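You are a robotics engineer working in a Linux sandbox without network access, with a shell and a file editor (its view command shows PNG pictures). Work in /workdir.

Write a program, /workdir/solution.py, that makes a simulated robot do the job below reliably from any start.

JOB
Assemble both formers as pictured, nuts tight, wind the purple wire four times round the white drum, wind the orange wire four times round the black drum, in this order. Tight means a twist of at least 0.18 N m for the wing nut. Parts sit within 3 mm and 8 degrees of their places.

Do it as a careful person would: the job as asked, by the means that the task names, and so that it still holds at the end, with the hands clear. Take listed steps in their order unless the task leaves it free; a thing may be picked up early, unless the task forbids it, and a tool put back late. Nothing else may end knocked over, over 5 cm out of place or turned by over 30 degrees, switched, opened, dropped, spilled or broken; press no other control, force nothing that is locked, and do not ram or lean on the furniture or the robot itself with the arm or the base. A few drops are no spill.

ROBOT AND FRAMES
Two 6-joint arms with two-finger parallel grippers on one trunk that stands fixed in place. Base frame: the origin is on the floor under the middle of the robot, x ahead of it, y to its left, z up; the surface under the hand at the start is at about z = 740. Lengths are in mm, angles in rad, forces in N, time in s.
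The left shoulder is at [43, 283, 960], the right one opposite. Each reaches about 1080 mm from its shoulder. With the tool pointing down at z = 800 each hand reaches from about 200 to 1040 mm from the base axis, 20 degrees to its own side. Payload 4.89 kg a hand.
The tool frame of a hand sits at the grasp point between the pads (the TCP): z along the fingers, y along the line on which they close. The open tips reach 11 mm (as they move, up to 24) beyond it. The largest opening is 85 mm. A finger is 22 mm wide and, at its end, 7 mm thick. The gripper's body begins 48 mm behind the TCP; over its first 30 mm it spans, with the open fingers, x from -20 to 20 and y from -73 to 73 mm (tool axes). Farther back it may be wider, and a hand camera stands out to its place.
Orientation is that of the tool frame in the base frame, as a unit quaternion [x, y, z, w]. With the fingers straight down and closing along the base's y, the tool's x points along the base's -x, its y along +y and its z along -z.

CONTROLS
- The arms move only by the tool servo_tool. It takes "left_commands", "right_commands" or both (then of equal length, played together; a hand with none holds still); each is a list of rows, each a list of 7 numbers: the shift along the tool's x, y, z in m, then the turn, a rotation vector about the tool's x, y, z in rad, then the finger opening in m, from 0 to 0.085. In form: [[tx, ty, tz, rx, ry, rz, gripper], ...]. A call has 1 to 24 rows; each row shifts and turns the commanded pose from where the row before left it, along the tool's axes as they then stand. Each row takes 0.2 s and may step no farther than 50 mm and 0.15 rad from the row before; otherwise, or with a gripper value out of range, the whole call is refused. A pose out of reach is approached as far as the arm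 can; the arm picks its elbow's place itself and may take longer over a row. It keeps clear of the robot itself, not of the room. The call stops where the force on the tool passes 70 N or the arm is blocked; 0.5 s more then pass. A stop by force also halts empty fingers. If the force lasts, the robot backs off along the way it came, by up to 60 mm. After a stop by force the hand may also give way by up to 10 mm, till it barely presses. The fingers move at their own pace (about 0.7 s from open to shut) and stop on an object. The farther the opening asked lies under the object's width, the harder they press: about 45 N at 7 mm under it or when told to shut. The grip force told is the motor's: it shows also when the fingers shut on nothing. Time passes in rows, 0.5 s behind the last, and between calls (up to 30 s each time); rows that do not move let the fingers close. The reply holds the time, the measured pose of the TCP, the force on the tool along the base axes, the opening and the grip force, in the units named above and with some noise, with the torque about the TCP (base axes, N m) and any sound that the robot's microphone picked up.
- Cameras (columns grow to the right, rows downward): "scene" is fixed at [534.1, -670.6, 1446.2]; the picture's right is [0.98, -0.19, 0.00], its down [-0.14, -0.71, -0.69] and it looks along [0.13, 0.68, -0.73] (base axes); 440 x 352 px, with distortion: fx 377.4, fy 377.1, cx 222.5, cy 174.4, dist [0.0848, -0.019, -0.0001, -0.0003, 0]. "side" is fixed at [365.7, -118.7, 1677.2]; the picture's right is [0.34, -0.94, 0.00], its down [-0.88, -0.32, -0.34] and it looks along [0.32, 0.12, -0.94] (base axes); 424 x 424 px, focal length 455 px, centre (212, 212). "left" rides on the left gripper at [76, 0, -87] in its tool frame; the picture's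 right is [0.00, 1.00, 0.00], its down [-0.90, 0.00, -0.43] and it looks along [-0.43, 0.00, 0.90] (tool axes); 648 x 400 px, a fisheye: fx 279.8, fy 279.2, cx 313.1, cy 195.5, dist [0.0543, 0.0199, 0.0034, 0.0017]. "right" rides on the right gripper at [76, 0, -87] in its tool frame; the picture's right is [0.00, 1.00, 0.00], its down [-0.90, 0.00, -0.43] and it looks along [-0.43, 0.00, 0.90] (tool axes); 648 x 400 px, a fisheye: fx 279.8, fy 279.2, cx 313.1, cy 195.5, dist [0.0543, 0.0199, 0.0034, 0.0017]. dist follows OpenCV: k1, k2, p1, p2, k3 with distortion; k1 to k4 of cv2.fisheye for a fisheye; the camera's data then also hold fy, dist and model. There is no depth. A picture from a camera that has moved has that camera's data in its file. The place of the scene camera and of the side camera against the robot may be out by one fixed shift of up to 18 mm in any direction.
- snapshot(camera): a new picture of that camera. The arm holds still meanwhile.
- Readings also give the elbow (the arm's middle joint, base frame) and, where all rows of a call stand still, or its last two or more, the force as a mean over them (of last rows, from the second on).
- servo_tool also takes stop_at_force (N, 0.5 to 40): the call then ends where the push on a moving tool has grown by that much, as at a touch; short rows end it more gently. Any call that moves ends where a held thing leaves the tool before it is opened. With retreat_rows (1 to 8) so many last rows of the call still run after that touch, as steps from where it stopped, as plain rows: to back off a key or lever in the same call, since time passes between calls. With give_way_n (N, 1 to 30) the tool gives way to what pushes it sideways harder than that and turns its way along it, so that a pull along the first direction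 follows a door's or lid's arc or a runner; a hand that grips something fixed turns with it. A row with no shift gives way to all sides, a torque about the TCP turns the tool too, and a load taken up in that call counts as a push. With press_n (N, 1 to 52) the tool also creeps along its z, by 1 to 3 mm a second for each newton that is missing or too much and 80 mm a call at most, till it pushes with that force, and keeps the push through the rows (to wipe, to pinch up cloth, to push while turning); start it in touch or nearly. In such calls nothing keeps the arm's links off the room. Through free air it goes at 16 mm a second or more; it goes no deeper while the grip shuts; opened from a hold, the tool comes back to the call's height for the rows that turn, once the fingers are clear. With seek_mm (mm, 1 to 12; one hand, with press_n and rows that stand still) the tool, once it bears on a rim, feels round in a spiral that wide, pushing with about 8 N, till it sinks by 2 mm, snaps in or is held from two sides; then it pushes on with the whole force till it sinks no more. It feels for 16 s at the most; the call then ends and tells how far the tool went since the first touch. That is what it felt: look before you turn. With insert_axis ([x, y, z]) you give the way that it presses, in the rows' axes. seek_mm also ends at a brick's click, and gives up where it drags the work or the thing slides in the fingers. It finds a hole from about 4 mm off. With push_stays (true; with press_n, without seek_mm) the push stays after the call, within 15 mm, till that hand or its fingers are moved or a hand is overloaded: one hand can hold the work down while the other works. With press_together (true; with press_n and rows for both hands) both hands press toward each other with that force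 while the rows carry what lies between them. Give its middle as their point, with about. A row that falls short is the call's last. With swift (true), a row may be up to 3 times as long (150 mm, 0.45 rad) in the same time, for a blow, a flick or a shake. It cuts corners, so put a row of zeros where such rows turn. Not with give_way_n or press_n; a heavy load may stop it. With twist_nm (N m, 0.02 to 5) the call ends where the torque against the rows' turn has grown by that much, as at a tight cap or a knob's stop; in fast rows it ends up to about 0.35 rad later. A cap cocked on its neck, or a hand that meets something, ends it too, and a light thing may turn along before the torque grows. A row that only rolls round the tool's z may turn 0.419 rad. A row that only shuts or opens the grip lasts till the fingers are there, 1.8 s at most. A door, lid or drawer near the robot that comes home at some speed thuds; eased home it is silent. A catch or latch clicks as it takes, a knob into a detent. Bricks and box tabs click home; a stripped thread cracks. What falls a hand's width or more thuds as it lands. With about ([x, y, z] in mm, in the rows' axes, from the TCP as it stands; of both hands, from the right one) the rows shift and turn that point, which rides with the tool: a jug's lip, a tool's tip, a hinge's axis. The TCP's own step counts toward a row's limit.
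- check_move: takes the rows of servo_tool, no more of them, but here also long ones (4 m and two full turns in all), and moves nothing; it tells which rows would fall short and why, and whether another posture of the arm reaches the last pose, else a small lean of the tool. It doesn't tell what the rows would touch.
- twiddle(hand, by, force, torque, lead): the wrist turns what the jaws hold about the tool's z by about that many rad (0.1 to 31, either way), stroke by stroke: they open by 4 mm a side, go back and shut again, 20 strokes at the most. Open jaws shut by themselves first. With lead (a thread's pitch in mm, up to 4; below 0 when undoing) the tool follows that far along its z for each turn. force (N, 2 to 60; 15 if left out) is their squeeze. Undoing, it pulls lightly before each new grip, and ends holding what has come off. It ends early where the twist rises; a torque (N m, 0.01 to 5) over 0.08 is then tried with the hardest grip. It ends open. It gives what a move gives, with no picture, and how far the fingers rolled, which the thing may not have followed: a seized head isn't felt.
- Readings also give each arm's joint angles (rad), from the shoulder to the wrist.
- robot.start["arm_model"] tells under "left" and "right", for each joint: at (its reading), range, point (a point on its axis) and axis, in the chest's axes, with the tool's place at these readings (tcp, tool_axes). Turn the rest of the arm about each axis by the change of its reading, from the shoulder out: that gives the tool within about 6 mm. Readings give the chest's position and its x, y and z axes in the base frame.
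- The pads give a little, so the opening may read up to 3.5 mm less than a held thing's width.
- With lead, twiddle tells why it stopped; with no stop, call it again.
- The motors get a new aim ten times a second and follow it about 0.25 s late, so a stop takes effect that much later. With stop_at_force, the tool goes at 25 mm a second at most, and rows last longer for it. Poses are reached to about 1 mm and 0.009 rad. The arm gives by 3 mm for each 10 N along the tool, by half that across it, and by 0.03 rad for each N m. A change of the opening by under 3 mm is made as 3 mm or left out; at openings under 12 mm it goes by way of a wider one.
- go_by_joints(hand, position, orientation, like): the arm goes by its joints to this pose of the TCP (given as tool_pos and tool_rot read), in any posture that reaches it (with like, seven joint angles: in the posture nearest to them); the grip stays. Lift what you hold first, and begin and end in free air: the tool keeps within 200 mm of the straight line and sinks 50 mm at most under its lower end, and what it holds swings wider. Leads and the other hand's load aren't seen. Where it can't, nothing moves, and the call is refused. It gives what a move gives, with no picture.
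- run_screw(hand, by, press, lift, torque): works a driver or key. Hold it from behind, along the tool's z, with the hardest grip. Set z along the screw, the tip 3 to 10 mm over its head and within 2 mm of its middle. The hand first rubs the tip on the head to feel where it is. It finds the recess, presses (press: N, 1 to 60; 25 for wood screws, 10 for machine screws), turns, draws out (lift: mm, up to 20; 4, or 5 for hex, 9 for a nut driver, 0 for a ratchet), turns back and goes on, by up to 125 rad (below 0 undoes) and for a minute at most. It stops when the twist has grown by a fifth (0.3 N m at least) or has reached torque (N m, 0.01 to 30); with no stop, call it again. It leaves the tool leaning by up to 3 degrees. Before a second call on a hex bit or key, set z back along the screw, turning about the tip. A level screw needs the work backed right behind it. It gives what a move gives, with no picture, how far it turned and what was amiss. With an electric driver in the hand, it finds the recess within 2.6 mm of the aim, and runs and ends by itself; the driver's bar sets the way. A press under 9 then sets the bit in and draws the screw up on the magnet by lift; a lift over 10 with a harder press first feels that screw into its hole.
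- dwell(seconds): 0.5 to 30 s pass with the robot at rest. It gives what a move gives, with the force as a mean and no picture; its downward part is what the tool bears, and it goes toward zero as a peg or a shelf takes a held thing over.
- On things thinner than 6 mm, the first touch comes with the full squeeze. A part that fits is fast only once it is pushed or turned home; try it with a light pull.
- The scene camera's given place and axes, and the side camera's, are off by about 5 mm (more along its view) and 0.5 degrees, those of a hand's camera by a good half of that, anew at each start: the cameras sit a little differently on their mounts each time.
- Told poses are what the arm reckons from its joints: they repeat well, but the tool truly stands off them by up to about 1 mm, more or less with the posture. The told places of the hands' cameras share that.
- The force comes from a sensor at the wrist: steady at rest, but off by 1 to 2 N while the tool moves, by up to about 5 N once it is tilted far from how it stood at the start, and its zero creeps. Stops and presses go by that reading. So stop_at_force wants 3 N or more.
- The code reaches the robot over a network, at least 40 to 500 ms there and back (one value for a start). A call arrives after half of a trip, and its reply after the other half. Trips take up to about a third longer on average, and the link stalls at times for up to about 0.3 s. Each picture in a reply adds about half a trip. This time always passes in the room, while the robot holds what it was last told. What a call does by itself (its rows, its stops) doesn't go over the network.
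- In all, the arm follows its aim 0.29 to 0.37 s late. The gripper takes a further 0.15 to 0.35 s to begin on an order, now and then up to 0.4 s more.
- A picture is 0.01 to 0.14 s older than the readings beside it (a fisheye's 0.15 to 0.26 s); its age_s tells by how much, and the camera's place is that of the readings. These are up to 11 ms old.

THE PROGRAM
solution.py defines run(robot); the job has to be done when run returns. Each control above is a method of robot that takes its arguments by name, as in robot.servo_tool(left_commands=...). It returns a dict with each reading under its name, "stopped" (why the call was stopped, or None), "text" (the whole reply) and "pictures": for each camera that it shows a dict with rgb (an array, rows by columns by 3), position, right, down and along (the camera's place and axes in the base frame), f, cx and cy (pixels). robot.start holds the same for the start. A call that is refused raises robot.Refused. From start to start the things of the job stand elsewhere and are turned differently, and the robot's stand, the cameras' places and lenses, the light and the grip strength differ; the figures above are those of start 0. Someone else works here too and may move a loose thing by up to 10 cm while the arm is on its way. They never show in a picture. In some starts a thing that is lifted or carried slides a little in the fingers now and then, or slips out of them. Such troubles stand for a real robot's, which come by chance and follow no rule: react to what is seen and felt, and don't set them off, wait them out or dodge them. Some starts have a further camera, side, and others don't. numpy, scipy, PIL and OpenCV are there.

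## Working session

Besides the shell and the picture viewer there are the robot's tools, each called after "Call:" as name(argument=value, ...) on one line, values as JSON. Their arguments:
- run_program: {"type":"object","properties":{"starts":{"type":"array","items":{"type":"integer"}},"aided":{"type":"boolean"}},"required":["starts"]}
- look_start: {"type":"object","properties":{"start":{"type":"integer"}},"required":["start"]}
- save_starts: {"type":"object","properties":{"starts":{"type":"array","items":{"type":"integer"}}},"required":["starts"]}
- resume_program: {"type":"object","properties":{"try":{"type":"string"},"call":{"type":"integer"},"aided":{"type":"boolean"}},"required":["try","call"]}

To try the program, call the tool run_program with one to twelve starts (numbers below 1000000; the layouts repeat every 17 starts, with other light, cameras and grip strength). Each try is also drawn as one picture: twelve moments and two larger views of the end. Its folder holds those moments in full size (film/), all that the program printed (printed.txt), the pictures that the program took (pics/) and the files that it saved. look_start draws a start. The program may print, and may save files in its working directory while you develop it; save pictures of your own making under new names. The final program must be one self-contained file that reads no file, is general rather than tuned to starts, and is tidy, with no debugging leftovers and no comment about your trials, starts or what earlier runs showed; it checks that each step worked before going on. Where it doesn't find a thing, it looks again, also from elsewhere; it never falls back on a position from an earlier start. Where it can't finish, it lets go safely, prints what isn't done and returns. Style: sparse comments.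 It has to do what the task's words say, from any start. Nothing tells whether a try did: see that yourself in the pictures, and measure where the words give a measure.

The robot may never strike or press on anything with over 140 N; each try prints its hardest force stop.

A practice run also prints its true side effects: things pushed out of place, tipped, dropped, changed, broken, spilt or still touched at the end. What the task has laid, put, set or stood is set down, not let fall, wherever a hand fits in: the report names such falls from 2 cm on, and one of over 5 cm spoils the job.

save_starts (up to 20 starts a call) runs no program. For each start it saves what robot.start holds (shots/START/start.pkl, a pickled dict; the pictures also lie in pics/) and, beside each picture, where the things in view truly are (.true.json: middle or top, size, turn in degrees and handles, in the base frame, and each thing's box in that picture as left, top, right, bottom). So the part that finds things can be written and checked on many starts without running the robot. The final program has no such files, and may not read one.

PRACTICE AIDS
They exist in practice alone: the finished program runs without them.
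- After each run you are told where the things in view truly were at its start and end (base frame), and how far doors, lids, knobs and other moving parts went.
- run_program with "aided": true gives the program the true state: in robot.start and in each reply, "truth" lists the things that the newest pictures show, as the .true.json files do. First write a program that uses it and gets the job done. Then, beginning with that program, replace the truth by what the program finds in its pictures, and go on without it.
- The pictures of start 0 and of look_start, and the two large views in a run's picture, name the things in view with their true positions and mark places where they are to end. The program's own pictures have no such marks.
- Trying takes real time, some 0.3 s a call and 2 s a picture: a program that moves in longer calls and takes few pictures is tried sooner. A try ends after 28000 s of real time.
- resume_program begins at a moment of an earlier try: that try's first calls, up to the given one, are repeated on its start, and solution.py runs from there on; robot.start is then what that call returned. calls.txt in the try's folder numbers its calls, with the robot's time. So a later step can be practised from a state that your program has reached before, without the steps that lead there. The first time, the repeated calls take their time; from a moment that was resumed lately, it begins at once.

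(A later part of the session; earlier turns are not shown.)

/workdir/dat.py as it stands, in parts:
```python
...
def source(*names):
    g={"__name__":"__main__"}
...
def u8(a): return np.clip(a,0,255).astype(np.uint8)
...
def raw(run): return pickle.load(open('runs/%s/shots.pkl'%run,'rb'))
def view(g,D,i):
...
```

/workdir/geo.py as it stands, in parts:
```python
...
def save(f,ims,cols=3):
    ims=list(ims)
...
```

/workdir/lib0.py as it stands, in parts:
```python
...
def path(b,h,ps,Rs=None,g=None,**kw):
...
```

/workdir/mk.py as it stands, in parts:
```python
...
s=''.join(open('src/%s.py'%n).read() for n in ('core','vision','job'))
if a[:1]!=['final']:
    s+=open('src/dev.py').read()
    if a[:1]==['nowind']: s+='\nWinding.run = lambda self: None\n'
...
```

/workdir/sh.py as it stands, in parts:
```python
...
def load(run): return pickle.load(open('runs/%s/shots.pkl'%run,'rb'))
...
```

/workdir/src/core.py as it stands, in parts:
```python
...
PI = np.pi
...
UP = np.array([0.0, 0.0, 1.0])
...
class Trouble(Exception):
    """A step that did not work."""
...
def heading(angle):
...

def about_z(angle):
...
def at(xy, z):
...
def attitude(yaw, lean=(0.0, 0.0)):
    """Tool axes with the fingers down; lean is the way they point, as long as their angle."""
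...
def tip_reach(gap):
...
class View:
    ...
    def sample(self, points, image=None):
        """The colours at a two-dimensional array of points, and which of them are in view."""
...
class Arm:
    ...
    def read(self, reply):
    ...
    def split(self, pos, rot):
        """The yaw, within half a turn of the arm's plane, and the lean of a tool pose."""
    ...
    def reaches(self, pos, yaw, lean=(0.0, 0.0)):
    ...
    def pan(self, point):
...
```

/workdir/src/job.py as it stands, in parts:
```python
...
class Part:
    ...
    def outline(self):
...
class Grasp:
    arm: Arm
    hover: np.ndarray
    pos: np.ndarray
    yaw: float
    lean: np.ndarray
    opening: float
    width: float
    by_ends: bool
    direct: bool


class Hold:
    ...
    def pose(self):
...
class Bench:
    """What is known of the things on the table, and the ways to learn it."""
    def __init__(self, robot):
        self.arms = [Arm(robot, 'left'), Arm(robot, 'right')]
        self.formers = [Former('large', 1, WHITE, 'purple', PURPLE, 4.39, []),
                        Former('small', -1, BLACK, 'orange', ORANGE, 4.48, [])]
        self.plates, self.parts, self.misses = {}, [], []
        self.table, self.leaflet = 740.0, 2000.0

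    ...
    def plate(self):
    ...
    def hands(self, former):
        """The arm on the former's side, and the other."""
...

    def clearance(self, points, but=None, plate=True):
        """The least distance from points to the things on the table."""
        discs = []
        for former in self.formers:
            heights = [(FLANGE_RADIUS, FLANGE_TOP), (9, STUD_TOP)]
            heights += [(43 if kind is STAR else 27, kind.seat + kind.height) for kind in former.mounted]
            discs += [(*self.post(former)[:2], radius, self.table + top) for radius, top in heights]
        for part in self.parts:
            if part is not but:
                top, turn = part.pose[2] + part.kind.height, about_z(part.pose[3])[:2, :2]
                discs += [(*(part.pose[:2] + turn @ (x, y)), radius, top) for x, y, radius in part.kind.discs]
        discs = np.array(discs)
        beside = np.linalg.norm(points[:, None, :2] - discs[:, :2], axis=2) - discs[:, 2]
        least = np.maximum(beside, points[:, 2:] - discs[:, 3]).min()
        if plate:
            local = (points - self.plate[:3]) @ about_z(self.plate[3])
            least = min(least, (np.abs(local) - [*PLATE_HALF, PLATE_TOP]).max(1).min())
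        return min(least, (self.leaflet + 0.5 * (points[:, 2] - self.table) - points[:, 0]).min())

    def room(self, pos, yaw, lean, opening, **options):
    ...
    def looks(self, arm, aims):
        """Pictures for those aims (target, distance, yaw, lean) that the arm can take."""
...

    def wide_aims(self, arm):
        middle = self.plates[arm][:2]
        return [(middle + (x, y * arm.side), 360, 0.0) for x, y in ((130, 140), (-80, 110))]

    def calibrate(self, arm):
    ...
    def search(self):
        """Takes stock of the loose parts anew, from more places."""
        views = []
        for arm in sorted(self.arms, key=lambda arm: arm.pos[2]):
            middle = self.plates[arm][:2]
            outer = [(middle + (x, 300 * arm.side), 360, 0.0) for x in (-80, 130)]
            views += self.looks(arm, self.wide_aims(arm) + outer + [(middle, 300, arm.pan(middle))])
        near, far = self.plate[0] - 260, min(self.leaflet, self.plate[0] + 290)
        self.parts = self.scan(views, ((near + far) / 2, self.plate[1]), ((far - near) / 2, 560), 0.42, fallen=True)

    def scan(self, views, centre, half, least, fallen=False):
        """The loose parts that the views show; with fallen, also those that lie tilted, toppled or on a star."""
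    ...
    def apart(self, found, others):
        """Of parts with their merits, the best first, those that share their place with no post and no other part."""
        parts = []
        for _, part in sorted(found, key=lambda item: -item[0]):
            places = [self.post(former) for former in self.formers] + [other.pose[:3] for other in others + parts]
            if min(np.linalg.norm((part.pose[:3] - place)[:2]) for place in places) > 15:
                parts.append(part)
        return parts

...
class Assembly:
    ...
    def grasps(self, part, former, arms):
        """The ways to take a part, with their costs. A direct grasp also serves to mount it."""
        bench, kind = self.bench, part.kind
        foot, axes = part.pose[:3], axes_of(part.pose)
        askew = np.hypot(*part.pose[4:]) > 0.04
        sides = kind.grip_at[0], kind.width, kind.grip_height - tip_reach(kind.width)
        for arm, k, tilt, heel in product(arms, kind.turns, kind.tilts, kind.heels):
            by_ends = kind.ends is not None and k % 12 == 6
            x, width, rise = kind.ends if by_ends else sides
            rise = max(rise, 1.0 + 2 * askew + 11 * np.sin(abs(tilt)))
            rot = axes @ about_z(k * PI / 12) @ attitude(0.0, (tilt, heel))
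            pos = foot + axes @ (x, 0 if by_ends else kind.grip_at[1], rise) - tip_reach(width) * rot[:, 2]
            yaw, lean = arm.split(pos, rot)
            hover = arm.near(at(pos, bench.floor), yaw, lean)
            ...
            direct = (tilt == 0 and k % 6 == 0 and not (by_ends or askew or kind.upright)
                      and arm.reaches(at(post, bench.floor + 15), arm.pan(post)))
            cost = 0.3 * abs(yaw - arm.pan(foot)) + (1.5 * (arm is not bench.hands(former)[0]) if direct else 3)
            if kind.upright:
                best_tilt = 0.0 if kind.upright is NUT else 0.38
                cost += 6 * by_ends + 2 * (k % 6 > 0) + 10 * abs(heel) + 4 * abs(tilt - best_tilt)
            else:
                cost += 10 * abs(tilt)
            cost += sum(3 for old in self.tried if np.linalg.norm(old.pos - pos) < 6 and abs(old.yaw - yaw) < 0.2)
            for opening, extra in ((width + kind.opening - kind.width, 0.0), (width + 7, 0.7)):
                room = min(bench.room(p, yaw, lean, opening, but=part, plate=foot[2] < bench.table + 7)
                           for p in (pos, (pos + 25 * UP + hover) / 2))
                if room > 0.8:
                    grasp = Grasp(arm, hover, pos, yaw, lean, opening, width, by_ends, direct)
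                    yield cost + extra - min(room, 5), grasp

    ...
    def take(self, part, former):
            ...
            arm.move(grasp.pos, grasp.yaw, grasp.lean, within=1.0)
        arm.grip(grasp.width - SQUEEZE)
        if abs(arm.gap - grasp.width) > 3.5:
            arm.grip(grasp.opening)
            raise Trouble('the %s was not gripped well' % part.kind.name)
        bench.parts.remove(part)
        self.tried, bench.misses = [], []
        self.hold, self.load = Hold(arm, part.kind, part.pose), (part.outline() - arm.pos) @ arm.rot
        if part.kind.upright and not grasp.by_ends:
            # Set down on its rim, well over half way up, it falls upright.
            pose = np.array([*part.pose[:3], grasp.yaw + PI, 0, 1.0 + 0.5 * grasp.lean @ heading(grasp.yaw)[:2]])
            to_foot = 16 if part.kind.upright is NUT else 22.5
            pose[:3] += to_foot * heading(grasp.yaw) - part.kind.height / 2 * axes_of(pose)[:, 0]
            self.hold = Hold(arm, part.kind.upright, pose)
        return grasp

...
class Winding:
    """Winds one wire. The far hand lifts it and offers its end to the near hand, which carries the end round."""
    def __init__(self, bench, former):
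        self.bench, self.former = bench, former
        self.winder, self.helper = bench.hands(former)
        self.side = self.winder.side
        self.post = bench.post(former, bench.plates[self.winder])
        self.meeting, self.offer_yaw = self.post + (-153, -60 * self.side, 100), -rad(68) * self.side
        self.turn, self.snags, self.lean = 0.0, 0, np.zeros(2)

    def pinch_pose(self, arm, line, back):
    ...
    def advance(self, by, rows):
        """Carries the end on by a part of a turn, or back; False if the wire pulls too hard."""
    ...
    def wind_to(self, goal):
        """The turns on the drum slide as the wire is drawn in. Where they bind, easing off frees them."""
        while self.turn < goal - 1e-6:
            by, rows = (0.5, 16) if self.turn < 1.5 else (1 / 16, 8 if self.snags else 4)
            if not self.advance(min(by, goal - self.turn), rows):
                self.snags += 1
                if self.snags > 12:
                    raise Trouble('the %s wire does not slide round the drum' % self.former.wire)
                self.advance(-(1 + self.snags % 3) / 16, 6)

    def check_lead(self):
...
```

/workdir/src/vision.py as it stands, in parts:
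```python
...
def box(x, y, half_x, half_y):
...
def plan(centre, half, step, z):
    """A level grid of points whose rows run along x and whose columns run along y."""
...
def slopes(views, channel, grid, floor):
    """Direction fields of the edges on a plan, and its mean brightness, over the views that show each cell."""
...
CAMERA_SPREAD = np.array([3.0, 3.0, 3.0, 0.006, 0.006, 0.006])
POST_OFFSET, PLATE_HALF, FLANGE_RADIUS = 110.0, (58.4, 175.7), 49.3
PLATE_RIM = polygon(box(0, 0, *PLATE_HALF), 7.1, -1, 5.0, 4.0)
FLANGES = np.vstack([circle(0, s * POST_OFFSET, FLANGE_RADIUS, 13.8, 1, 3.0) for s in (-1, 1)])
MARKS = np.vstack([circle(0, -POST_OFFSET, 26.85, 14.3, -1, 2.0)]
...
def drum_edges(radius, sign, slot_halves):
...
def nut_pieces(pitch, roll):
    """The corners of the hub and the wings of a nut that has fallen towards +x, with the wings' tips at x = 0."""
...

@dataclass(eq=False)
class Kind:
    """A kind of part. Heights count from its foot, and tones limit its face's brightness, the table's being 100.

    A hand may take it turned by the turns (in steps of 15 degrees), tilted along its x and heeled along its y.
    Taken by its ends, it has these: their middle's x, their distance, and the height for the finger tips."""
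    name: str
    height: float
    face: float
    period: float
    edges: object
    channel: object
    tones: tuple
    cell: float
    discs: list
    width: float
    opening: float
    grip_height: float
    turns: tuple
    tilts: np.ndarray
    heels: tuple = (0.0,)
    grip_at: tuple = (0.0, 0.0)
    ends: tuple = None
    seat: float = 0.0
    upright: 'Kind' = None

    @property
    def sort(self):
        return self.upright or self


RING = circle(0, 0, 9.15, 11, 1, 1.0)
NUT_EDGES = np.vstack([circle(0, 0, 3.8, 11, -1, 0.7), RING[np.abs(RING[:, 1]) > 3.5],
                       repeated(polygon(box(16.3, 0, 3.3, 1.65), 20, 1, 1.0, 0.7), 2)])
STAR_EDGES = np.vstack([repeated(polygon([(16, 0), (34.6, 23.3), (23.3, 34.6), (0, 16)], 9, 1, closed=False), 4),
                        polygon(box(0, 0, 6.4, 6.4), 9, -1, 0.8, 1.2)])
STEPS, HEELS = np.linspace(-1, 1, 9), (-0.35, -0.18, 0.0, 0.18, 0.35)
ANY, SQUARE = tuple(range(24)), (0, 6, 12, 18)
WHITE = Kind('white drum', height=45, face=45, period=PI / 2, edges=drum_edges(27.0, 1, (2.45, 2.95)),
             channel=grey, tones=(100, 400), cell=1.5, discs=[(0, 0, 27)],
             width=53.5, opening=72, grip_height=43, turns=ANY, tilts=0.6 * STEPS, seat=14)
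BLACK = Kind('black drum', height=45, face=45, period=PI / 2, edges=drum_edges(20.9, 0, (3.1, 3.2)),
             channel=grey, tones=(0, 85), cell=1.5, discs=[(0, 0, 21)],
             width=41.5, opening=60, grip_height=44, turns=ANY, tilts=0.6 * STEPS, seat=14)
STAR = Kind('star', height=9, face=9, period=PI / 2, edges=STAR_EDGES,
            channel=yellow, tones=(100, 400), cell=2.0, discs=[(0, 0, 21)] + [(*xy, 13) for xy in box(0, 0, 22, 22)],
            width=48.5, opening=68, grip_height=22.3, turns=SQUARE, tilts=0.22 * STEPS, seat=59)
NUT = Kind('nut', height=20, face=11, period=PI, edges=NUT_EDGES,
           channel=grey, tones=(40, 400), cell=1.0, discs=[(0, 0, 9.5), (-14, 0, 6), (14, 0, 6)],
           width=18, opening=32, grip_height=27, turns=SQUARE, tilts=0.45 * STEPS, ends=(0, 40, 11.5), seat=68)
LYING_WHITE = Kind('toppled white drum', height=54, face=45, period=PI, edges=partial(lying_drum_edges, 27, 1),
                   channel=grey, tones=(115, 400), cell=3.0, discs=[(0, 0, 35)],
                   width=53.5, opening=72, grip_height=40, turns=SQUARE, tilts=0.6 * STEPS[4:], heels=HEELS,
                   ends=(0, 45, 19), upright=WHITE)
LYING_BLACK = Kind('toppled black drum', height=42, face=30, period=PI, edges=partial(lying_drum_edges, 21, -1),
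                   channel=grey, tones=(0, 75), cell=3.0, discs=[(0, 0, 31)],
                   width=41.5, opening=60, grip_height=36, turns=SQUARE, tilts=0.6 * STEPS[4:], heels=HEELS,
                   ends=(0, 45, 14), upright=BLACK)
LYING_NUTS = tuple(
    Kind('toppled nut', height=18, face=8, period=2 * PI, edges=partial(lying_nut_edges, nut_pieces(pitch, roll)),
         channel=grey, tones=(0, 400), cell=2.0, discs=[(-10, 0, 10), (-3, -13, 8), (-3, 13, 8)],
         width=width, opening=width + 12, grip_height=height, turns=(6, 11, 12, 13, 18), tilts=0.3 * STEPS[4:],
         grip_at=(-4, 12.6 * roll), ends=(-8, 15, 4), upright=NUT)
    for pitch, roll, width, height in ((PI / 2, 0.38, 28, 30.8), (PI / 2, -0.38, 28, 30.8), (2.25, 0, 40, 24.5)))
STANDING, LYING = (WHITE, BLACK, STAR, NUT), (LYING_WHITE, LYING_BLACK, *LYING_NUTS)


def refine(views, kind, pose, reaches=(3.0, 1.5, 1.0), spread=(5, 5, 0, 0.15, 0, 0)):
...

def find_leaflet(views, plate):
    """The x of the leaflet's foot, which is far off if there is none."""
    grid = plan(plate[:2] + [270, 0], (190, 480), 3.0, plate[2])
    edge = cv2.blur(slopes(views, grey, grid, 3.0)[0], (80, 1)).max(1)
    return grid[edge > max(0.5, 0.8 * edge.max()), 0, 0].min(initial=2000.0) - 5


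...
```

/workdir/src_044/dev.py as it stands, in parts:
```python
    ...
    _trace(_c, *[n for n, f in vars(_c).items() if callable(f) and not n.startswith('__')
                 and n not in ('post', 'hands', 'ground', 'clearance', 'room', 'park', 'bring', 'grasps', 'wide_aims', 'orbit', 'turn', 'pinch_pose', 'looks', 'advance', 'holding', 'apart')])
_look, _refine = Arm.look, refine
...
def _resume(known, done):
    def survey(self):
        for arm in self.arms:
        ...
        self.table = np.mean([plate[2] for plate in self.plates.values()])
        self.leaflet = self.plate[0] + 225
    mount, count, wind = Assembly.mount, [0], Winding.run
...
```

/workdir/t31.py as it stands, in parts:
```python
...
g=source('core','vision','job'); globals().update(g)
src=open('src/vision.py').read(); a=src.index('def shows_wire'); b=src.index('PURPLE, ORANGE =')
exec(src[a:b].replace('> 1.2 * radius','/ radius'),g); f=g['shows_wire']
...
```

View /workdir/v/a.png

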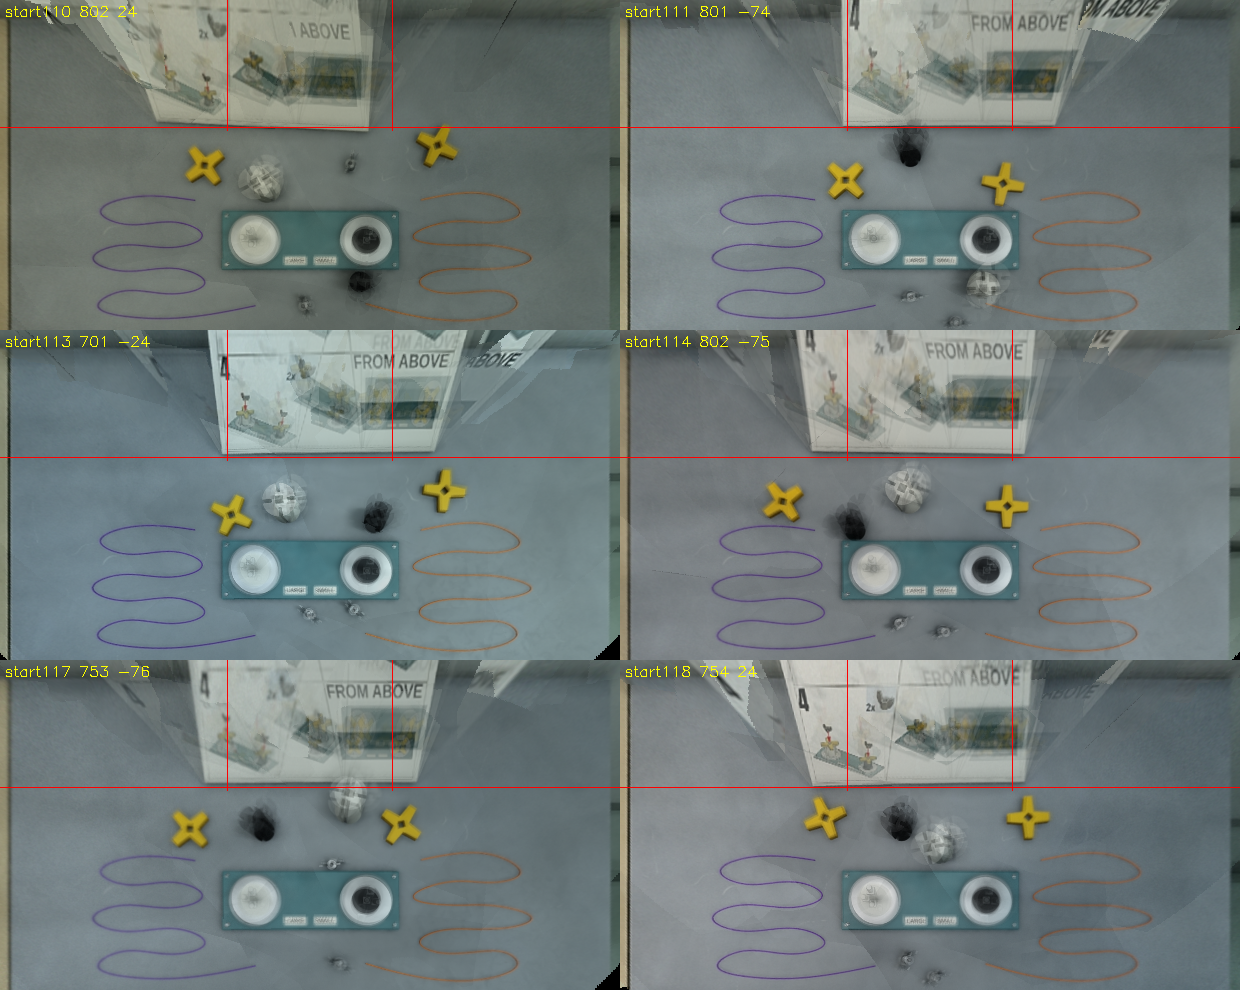

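```bash
cd /workdir && cp -r src src_046 && python - <<'E'
import re
v=open('src/vision.py').read(); j=open('src/job.py').read(); d=open('src/dev.py').read()
def sub(s,a,b):
    assert s.count(a)==1,(s.count(a),a); return s.replace(a,b)
a=v.index('@dataclass(eq=False)\nclass Kind'); b=v.index('RING = circle')
v=v[:a]+'''@dataclass(eq=False)
class Grip:
    """A way to take a part where it is that wide, with the middle of the finger tips at a place in the part's frame.

    The hand may be turned by the turns (in steps of 15 degrees), tilted along its x and heeled along its y."""
    width: float
    place: tuple
    turns: tuple
    tilts: np.ndarray
    heels: tuple = (0.0,)


@dataclass(eq=False)
class Kind:
    """A kind of part. Heights count from its foot, and tones limit its face's brightness, the table's being 100.

    The first of its grips is the usual one, and the opening belongs to that."""
    name: str
    height: float
    face: float
    period: float
    edges: object
    channel: object
    tones: tuple
    cell: float
    discs: list
    opening: float
    grips: list
    seat: float = 0.0
    upright: 'Kind' = None

    @property
    def sort(self):
        return self.upright or self

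    @property
    def width(self):
        return self.grips[0].width


'''+v[b:]
a=v.index('STEPS, HEELS ='); b=v.index('STANDING, LYING =')
v=v[:a]+'''STEPS, HEELS = np.linspace(-1, 1, 9), (-0.35, -0.18, 0.0, 0.18, 0.35)
ANY, ALONG, ACROSS = tuple(range(24)), (0, 12), (6, 18)
WHITE = Kind('white drum', height=45, face=45, period=PI / 2, edges=drum_edges(27.0, 1, (2.45, 2.95)),
             channel=grey, tones=(100, 400), cell=1.5, discs=[(0, 0, 27)], opening=72, seat=14,
             grips=[Grip(53.5, (0, 0, 22.9), ANY, 0.6 * STEPS)])
BLACK = Kind('black drum', height=45, face=45, period=PI / 2, edges=drum_edges(20.9, 0, (3.1, 3.2)),
             channel=grey, tones=(0, 85), cell=1.5, discs=[(0, 0, 21)], opening=60, seat=14,
             grips=[Grip(41.5, (0, 0, 21.8), ANY, 0.6 * STEPS)])
STAR = Kind('star', height=9, face=9, period=PI / 2, edges=STAR_EDGES, channel=yellow, tones=(100, 400), cell=2.0,
            discs=[(0, 0, 21)] + [(*xy, 13) for xy in box(0, 0, 22, 22)], opening=68, seat=59,
            grips=[Grip(48.5, (0, 0, 1.3), ALONG + ACROSS, 0.22 * STEPS)]
            + [Grip(16, -22 * heading(k * PI / 12), (k,), 0.7 * STEPS[5:]) for k in (3, 9, 15, 21)])
NUT = Kind('nut', height=20, face=11, period=PI, edges=NUT_EDGES, channel=grey, tones=(40, 400), cell=1.0,
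           discs=[(0, 0, 9.5), (-14, 0, 6), (14, 0, 6)], opening=32, seat=68,
           grips=[Grip(18, (0, 0, 2.7), ALONG, 0.45 * STEPS), Grip(40, (0, 0, 11.5), ACROSS, 0.45 * STEPS)])
LYING_WHITE = Kind('toppled white drum', height=54, face=45, period=PI, edges=partial(lying_drum_edges, 27, 1),
                   channel=grey, tones=(115, 400), cell=3.0, discs=[(0, 0, 35)], opening=72, upright=WHITE,
                   grips=[Grip(53.5, (0, 0, 19.9), ALONG, 0.6 * STEPS[4:], HEELS),
                          Grip(45, (0, 0, 19), ACROSS, 0.6 * STEPS[4:])])
LYING_BLACK = Kind('toppled black drum', height=42, face=30, period=PI, edges=partial(lying_drum_edges, 21, -1),
                   channel=grey, tones=(0, 75), cell=3.0, discs=[(0, 0, 31)], opening=60, upright=BLACK,
                   grips=[Grip(41.5, (0, 0, 13.8), ALONG, 0.6 * STEPS[4:], HEELS),
                          Grip(45, (0, 0, 14), ACROSS, 0.6 * STEPS[4:])])
LYING_NUTS = tuple(
    Kind('toppled nut', height=18, face=8, period=2 * PI, edges=partial(lying_nut_edges, nut_pieces(pitch, roll)),
         channel=grey, tones=(0, 400), cell=2.0, discs=[(-10, 0, 10), (-3, -13, 8), (-3, 13, 8)],
         opening=width + 12, upright=NUT,
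         grips=[Grip(width, (-4, 12.6 * roll, rise), (11, 12, 13), 0.3 * STEPS[4:]),
                Grip(15, (-8, 0, 4), ACROSS, 0.3 * STEPS[4:])])
    for pitch, roll, width, rise in ((PI / 2, 0.38, 28, 7.3), (PI / 2, -0.38, 28, 7.3), (2.25, 0, 40, 2.0)))
'''+v[b:]
v=sub(v,'''    """The x of the leaflet's foot, which is far off if there is none."""
    grid = plan(plate[:2] + [270, 0], (190, 480), 3.0, plate[2])
    edge = cv2.blur(slopes(views, grey, grid, 3.0)[0], (80, 1)).max(1)
    return grid[edge > max(0.5, 0.8 * edge.max()), 0, 0].min(initial=2000.0) - 5
''','''    """The middle of the leaflet's foot, which is far off if there is none."""
    grid = plan(plate[:2] + [270, 0], (190, 480), 3.0, plate[2])
    slope = slopes(views, grey, grid, 3.0)[0]
    edge = cv2.blur(slope, (80, 1)).max(1)
    rows = np.flatnonzero(edge > max(0.5, 0.8 * edge.max()))
    if not len(rows):
        return FAR_OFF
    foot = slope[max(rows[0] - 3, 0):rows[0] + 5].max(0)
    return grid[rows[0], ndimage.uniform_filter1d(foot, int(LEAFLET_WIDTH / 3)).argmax(), :2] - (5, 0)
''')
v=sub(v,"POST_OFFSET, PLATE_HALF, FLANGE_RADIUS = 110.0, (58.4, 175.7), 49.3\n","POST_OFFSET, PLATE_HALF, FLANGE_RADIUS = 110.0, (58.4, 175.7), 49.3\nLEAFLET_WIDTH, FAR_OFF = 426.0, (2000.0, 0.0)\n")
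j=sub(j,"self.table, self.leaflet = 740.0, 2000.0","self.table, self.leaflet, self.searches = 740.0, FAR_OFF, 0")
j=sub(j,"        return min(least, (self.leaflet + 0.5 * (points[:, 2] - self.table) - points[:, 0]).min())\n","        return min(least, self.from_leaflet(points).min())\n")
j=sub(j,"    def clearance(self, points, but=None, plate=True):",'''    def from_leaflet(self, points):
        """How far points lie before or beside the leaflet, which leans back."""
        x, y, z = (points - at(self.leaflet, self.table)).T
        return np.maximum(0.5 * z - x, np.abs(y) - LEAFLET_WIDTH / 2 - 10)

    def clearance(self, points, but=None, plate=True):''')
j=sub(j,'''    def wide_aims(self, arm):
        middle = self.plates[arm][:2]
        return [(middle + (x, y * arm.side), 360, 0.0) for x, y in ((130, 140), (-80, 110))]
''','''    def wide_aims(self, arm, spots=((130, 140), (-80, 110)), yaw=0.0):
        return [(self.plates[arm][:2] + (x, y * arm.side), 360, yaw) for x, y in spots]
''')
j=sub(j,'''        """Takes stock of the loose parts anew, from more places."""
        views = []
        for arm in sorted(self.arms, key=lambda arm: arm.pos[2]):
            middle = self.plates[arm][:2]
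            outer = [(middle + (x, 300 * arm.side), 360, 0.0) for x in (-80, 130)]
            views += self.looks(arm, self.wide_aims(arm) + outer + [(middle, 300, arm.pan(middle))])
        near, far = self.plate[0] - 260, min(self.leaflet, self.plate[0] + 290)
        self.parts = self.scan(views, ((near + far) / 2, self.plate[1]), ((far - near) / 2, 560), 0.42, fallen=True)
''','''        """Takes stock of the loose parts anew, from more places and each time with the cameras turned another way."""
        views, turn = [], (0.0, 0.6, -0.6)[self.searches % 3]
        self.searches += 1
        for arm in sorted(self.arms, key=lambda arm: arm.pos[2]):
            aims = self.wide_aims(arm, ((130, 140), (-80, 110), (-80, 300), (170, 300)), turn * arm.side)
            middle = self.plates[arm][:2]
            views += self.looks(arm, aims + [(middle, 300, arm.pan(middle) + turn * arm.side)])
        self.parts = self.scan(views, self.plate[:2] + (40, 0), (300, 560), 0.42, fallen=True)
''')
j=sub(j,'''        """Of parts with their merits, the best first, those that share their place with no post and no other part."""
        parts = []
        for _, part in sorted(found, key=lambda item: -item[0]):
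            places = [self.post(former) for former in self.formers] + [other.pose[:3] for other in others + parts]
            if min(np.linalg.norm((part.pose[:3] - place)[:2]) for place in places) > 15:
''','''        """Of parts with their merits, the best first, those that share their place with nothing else."""
        parts = []
        for _, part in sorted(found, key=lambda item: -item[0]):
            places = [self.post(former) for former in self.formers] + [other.pose[:3] for other in others + parts]
            distances = [np.linalg.norm((part.pose[:3] - place)[:2]) for place in places]
            if min(distances) > 15 and self.from_leaflet(part.pose[:3]) > -10:
''')
j=sub(j,"    by_ends: bool\n","    usual: bool\n")
a=j.index("        sides = kind.grip_at[0]"); b=j.index("            cost += sum(3 for old")
j=j[:a]+'''        ways = [(grip, *way) for grip in kind.grips for way in product(grip.turns, grip.tilts, grip.heels)]
        for arm, (grip, k, tilt, heel) in product(arms, ways):
            width, usual = grip.width, grip is kind.grips[0]
            rise = max(grip.place[2], 1.0 + 2 * askew + 11 * np.sin(abs(tilt)))
            rot = axes @ about_z(k * PI / 12) @ attitude(0.0, (tilt, heel))
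            pos = foot + axes @ at(grip.place, rise) - tip_reach(width) * rot[:, 2]
            yaw, lean = arm.split(pos, rot)
            hover = arm.near(at(pos, bench.floor), yaw, lean)
            if not (arm.reaches(hover, yaw, lean) and arm.reaches(pos + 25 * UP, yaw, lean)):
                continue
            post = bench.post(former)
            direct = (usual and tilt == 0 and k % 6 == 0 and not (askew or kind.upright)
                      and arm.reaches(at(post, bench.floor + 15), arm.pan(post)))
            cost = 0.3 * abs(yaw - arm.pan(foot)) + (1.5 * (arm is not bench.hands(former)[0]) if direct else 3)
            if kind.upright:
                best_tilt = 0.0 if kind.upright is NUT else 0.38
                cost += 6 * (not usual) + 2 * (k % 6 > 0) + 10 * abs(heel) + 4 * abs(tilt - best_tilt)
            else:
                cost += 10 * abs(tilt) + 2 * (kind is STAR and not usual)
'''+j[b:]
j=sub(j,"opening, width, by_ends, direct)","opening, width, usual, direct)")
j=sub(j,"if part.kind.upright and not grasp.by_ends:","if part.kind.upright and grasp.usual:")
j=sub(j,'''        self.turn, self.snags, self.lean = 0.0, 0, np.zeros(2)
''','''        self.turn, self.snags, self.lean = 0.0, [], np.zeros(2)
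''')
j=sub(j,'''                self.snags += 1
                if self.snags > 12:
                    raise Trouble('the %s wire does not slide round the drum' % self.former.wire)
                self.advance(-(1 + self.snags % 3) / 16, 6)
''','''                self.snags.append(self.turn)
                if sum(turn > self.turn - 0.03 for turn in self.snags) > 12:
                    raise Trouble('the %s wire does not slide round the drum' % self.former.wire)
                self.advance(-(2 + (len(self.snags) - 1) % 3) / 16, 6)
''')
d=sub(d,"self.leaflet = self.plate[0] + 225","self.leaflet = known.get('leaflet', self.plate[:2] + (225, 0))")
d=sub(d,"'holding', 'apart')","'holding', 'apart', 'from_leaflet')")
open('src/vision.py','w').write(v); open('src/job.py','w').write(j); open('src/dev.py','w').write(d)
E
cat mk.py; cat > t43.py <<'E'
from dat import *
import sys,os
g=source('core','vision','job')
ims=[]
for run in [os.path.basename(r) for r in sorted(glob.glob('runs/04[0346]_start*'))]:
    D=raw(run); V=[view(g,D,i) for i in range(len(D)) if 'survey' in D[i]['tag']]
    c=np.mean(D[-1]['post'],0); L=g['find_leaflet'](V,np.array([*c,0,0,0]))
    P=grid(c[:2]+[240,0],70,400,2.0,740)
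    acc=np.zeros(P.shape); w=np.zeros(P.shape[:2])+1e-6
    for v in V:
        val,ok=v.sample(P); way=v.place-P; t=ok*(300*way[...,2]/(way**2).sum(2))**4
        acc+=t[...,None]*val; w+=t
    im=u8(acc/w[...,None]).copy(); r=int((70+240-(L[0]-c[0]))/2)
    cv2.rectangle(im,(int((400-(L[1]-c[1])-213)/2),-1),(int((400-(L[1]-c[1])+213)/2),r),(255,0,0),1)
    cv2.putText(im,run[9:],(4,16),0,0.5,(255,255,0),1); ims.append(im); print(run,(L-c[:2]).round(),end='; ')
from PIL import Image
Image.fromarray(np.vstack([np.hstack(ims[i:i+3]) for i in range(0,len(ims),3)])).save('v/a.png')
E
python t43.py
```

```text
"""mk.py [final | nowind | RUN DONE]"""
import sys,pickle,numpy as np,subprocess
a=sys.argv[1:]
s=''.join(open('src/%s.py'%n).read() for n in ('core','vision','job'))
if a[:1]!=['final']:
    s+=open('src/dev.py').read()
    if a[:1]==['nowind']: s+='\nWinding.run = lambda self: None\n'
    elif a:
        S=pickle.load(open('runs/%s/shots.pkl'%a[0],'rb')); known={}
        for arm in ('left','right'):
            d=[d for d in S if d['arm']==arm][-1]; p,q=d['post']
            known[arm]=[[*map(float,(p+q)/2),float(np.arctan2(*(p-q)[1::-1])-np.pi/2),0,0],d['error'].tolist(),d['table_colour'].tolist()]
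        s+='\n_resume(%r, %s)\n'%(known,a[1])
        if a[2:]: s+=open(a[2]).read()
open('solution.py','w').write(s); compile(s,'s','exec')
040_start35 [205.  33.]; 040_start37 [235.   0.]; 040_start39 [232.   0.]; 040_start48 [232.   0.]; 043_start51 [232.   0.]; 043_start57 [229.  15.]; 043_start61 [229. -21.]; 043_start65 [232.   0.]; 044_start70 [232.   0.]; 044_start81 [232.  75.]; 044_start89 [232.   0.]; 044_start92 [226. -12.]; 046_start110 [220.  99.]; 046_start111 [226. -36.]; 046_start113 [232. -36.]; 046_start114 [229.  27.]; 046_start117 [232.   0.]; 046_start118 [229.  24.]; 
```

View /workdir/v/a.png

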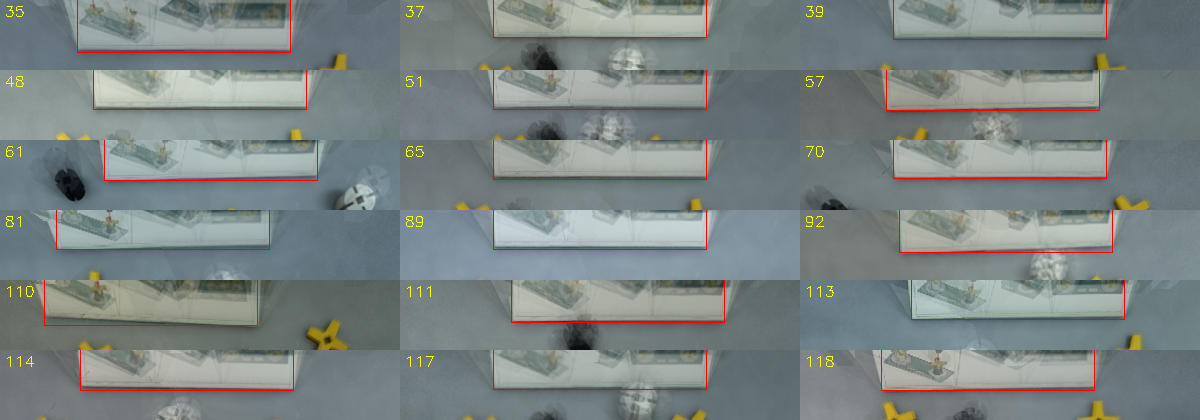

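```bash
cd /workdir && cat > t44.py <<'E'
from dat import *
import json,sys,time
def src(d):
    g={"__name__":"__main__"}
    exec(compile(''.join(open('%s/%s.py'%(d,n)).read() for n in ('core','vision','job')),'sol','exec'),g); return g
O,N=src('src_046'),src('src')
class R: start=pickle.load(open('shots/0/start.pkl','rb'))
PL={0:(703,-75),1:(703,-75),5:(703,-75),10:(703,-75),2:(803,25),8:(803,25),3:(703,-25),11:(703,-25),4:(803,-75),9:(803,-75),12:(803,-75),6:(803,-25),7:(753,-125),13:(703,75),14:(803,-125),15:(753,-75),16:(753,25)}
KN={'white drum':'WHITE','black drum':'BLACK','keeper star':'STAR','wing nut':'NUT'}
def layout(s):
    T={}
    for f in glob.glob('shots/%d/pics/*.true.json'%s):
        d=json.load(open(f))
        for t in (d if isinstance(d,list) else d.get('things',d)):
            if t['name'] in KN: T[(KN[t['name']],*t['centre'][:2])]=np.radians(t['yaw'])
    return [(k[0],np.array([k[1],k[2],740,y,0,0])) for k,y in T.items()]
def bench(g,s,parts):
    x,y=PL[s]; b=g['Bench'](R); b.plates={a:np.array([x,y,740,0,0,0.]) for a in b.arms}
    b.leaflet=x+228 if g is O else np.array([x+228,y+(99 if s==8 else 0)])
    b.parts=[g['Part'](g[k] if isinstance(k,str) else g['LYING'][k],p.copy()) for k,p in parts]; return b
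def best(g,b,i):
    A=g['Assembly'](b); p=b.parts[i]
    f=b.formers[int(p.kind.sort is g['BLACK'] or p.kind.sort is not g['WHITE'] and p.pose[1]<b.plate[1])]
    o=list(A.grasps(p,f,b.arms))
    return min(o,key=lambda t:t[0]) if o else None
if __name__=='__main__':
  rng=np.random.default_rng(0)
  if sys.argv[1]=='same':
    n=bad=0
    for s in range(17):
        L=layout(s)
        for rep in range(2):
            if rep: L=[(int(rng.integers(2,5)) if k=='NUT' else {'WHITE':0,'BLACK':1}.get(k,k),p+[0,0,0,rng.uniform(0,6),0,0]) for k,p in L]
            bo,bn=bench(O,s,L),bench(N,s,L)
            for i in range(len(L)):
                a,b=best(O,bo,i),best(N,bn,i); n+=1
                if (a is None)!=(b is None) or a and (np.linalg.norm(a[1].pos-b[1].pos)>0.2 or abs(a[1].yaw-b[1].yaw)>0.01):
                    bad+=1; print(s,L[i][0],L[i][1][:4].round(1),*[x and (round(x[0],1),x[1].pos.round(),round(x[1].yaw,2),x[1].lean.round(2),x[1].width) for x in (a,b)])
    print(n,bad)
  else:
    n=0; fo=0; fn=[]
    t=time.time()
    while time.time()-t<float(sys.argv[2]):
        s=int(rng.integers(17)); L=layout(s); i=int(rng.integers(len(L))); k,p=L[i]
        if k in sys.argv[3:]: continue
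        a=rng.uniform(0,7); p[:2]+=rng.uniform(40,100)*np.array([np.cos(a),np.sin(a)]); p[3]+=rng.uniform(-.5,.5)
        rank={'WHITE':0,'BLACK':1,'STAR':2,'NUT':3}
        L=[L[i]]+[q for j,q in enumerate(L) if j!=i and rank[q[0]]>=rank[k]]
        bn=bench(N,s,L)
        for f in bn.formers: f.mounted+=[f.drum]*(rank[k]>1)+[N['STAR']]*(rank[k]>2)
        if bn.clearance(bn.parts[0].outline(),but=bn.parts[0])<3 or p[0]<PL[s][0]-165: continue
        n+=1; b=best(N,bn,0)
        if b is None: fn.append((s,k,p[:4].round(1)))
        elif not b[1].usual and k=='STAR': fo+=1
    print(n,'by arm',fo,'none',len(fn)); [print(f) for f in fn[:25]]
E
(python t44.py same > t44a.txt 2>&1 &) ; python t44.py mc 150; cat t44a.txt
```

```text
561 by arm 21 none 3
(8, 'NUT', array([1005.2,  -23.4,  740. ,    2.6]))
(7, 'NUT', array([ 6.170e+02, -1.641e+02,  7.400e+02, -2.000e-01]))
(8, 'NUT', array([993.5, -18.5, 740. ,   2.5]))
204 0
```

```bash
cd /workdir && python - <<'E'
v=open('src/vision.py').read()
a="grips=[Grip(18, (0, 0, 2.7), ALONG, 0.45 * STEPS), Grip(40, (0, 0, 11.5), ACROSS, 0.45 * STEPS)])"
assert a in v
v=v.replace(a,"grips=[Grip(18, (0, 0, 2.7), ALONG, [*0.45 * STEPS, 0.56]),\n                  Grip(40, (0, 0, 11.5), ACROSS, [*0.45 * STEPS, 0.56])])")
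v=v.replace("    tilts: np.ndarray\n    heels","    tilts: list\n    heels")
open('src/vision.py','w').write(v)
E
cat > t45.py <<'E'
from t44 import *
for s,k,p in ((8,'NUT',[1005.2,-23.4,740,2.6]),(8,'NUT',[993.5,-18.5,740,2.5]),(8,'STAR',[1054,-225,740,.33]),(8,'STAR',[1088,-225,740,0.2]),(8,'STAR',[1088,-225,740,1.0]),(2,'STAR',[1059,-231,740,0.2]),(2,'STAR',[985,25,740,0.0]),(2,'STAR',[985,25,740,0.8]),(2,'WHITE',[1000,25,740,0.8])):
    b=bench(N,s,[(k,np.array(p+[0,0.]))]); x=best(N,b,0)
    print(k,p,x and (x[1].arm.name,round(x[0],1),x[1].pos.round(),round(x[1].yaw,2),x[1].lean.round(2),x[1].width))
E
python t45.py; grep -n "^ *1[45][0-9]\b\|^14[5-9]\|^15[0-6]" runs/046_start110/calls.txt | head -20 | cut -c1-150
```

```text
NUT [1005.2, -23.4, 740, 2.6] None
NUT [993.5, -18.5, 740, 2.5] ('left', np.float64(3.7), array([983., -11., 767.]), np.float64(-0.64), array([ 0.45, -0.34]), 18)
STAR [1054, -225, 740, 0.33] ('right', np.float64(5.4), array([1023., -210.,  768.]), np.float64(-0.46), array([ 0.47, -0.23]), 16)
STAR [1088, -225, 740, 0.2] None
STAR [1088, -225, 740, 1.0] ('right', np.float64(5.3), array([1055., -232.,  768.]), np.float64(0.21), array([0.51, 0.11]), 16)
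STAR [1059, -231, 740, 0.2] ('right', np.float64(7.3), array([1038., -262.,  767.]), np.float64(0.99), array([0.39, 0.58]), 16)
STAR [985, 25, 740, 0.0] ('left', np.float64(3.7), array([964.,  46., 768.]), np.float64(-0.79), array([ 0.25, -0.25]), 16)
STAR [985, 25, 740, 0.8] ('left', np.float64(3.6), array([955.,  25., 768.]), np.float64(0.01), array([0.35, 0.01]), 16)
WHITE [1000, 25, 740, 0.8] ('left', np.float64(2.6), array([992.,  29., 781.]), np.float64(-0.51), array([ 0.39, -0.22]), 53.5)
140:140 251.0 s snapshot
141:141 252.1 s servo_tool
142:142 254.8 s servo_tool
143:143 256.2 s servo_tool
144:144 257.5 s servo_tool
145:145 259.1 s servo_tool
146:146 260.1 s dwell
147:147 260.2 s snapshot
148:148 263.6 s servo_tool
149:149 267.3 s servo_tool
150:150 268.3 s dwell
151:151 268.5 s snapshot
152:152 270.4 s servo_tool
153:153 276.3 s servo_tool
154:154 277.8 s servo_tool
155:155 279.1 s servo_tool
156:156 280.2 s dwell
157:157 281.2 s dwell
158:158 283.2 s servo_tool
159:159 288.8 s servo_tool
```

```bash
cd /workdir && cat > x110.py <<'E'
Winding.run = lambda self: None
_s = Bench.survey
def _s2(self):
    _s(self); self.leaflet = self.plate[:2] + (220, 99)
Bench.survey = _s2
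E
python mk.py 046_start110 3 x110.py
```

```text
(no output)
```

Call:
resume_program(try="046_start110", call=155)

```text
start 110: the program ran to its end; ended at 1030 s after 387 calls; force stops 0; side effects: none; picture: runs/047_start110/film.png
truly, at the start (base frame, mm): white drum middle [905.0, 112.0, 762.0], turned -152.0 degrees; keeper star middle [949.0, 233.0, 744.0], turned -8.0 degrees; black drum middle [721.0, -74.0, 762.0], turned 85.0 degrees; keeper star middle [988.0, -225.0, 744.0], turned 19.0 degrees; wing nut middle [951.0, -55.0, 750.0], turned 161.0 degrees; wing nut middle [676.0, 36.0, 750.0], turned -163.0 degrees; purple wire middle [759.0, 335.0, 741.0]; orange wire middle [762.0, -283.0, 741.0]
truly, at the end (base frame, mm): white drum middle [803.0, 134.0, 776.0], turned 180.0 degrees; keeper star middle [803.0, 135.0, 803.0], turned 0.0 degrees; black drum middle [803.0, -86.0, 776.0], turned 90.0 degrees; keeper star middle [803.0, -85.0, 803.0], turned 0.0 degrees; wing nut middle [803.0, -85.0, 818.0], turned -107.0 degrees; wing nut middle [803.0, 135.0, 818.0], turned -139.0 degrees; purple wire middle [759.0, 335.0, 741.0]; orange wire middle [762.0, -283.0, 741.0]
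Trying again: the star was not gripped well
Trying again: what the right hand held slipped out
Trying again: the star was not gripped well
Trying again: the star was not gripped well
Trying again: what the right hand held slipped out
ended at 1030 s
```

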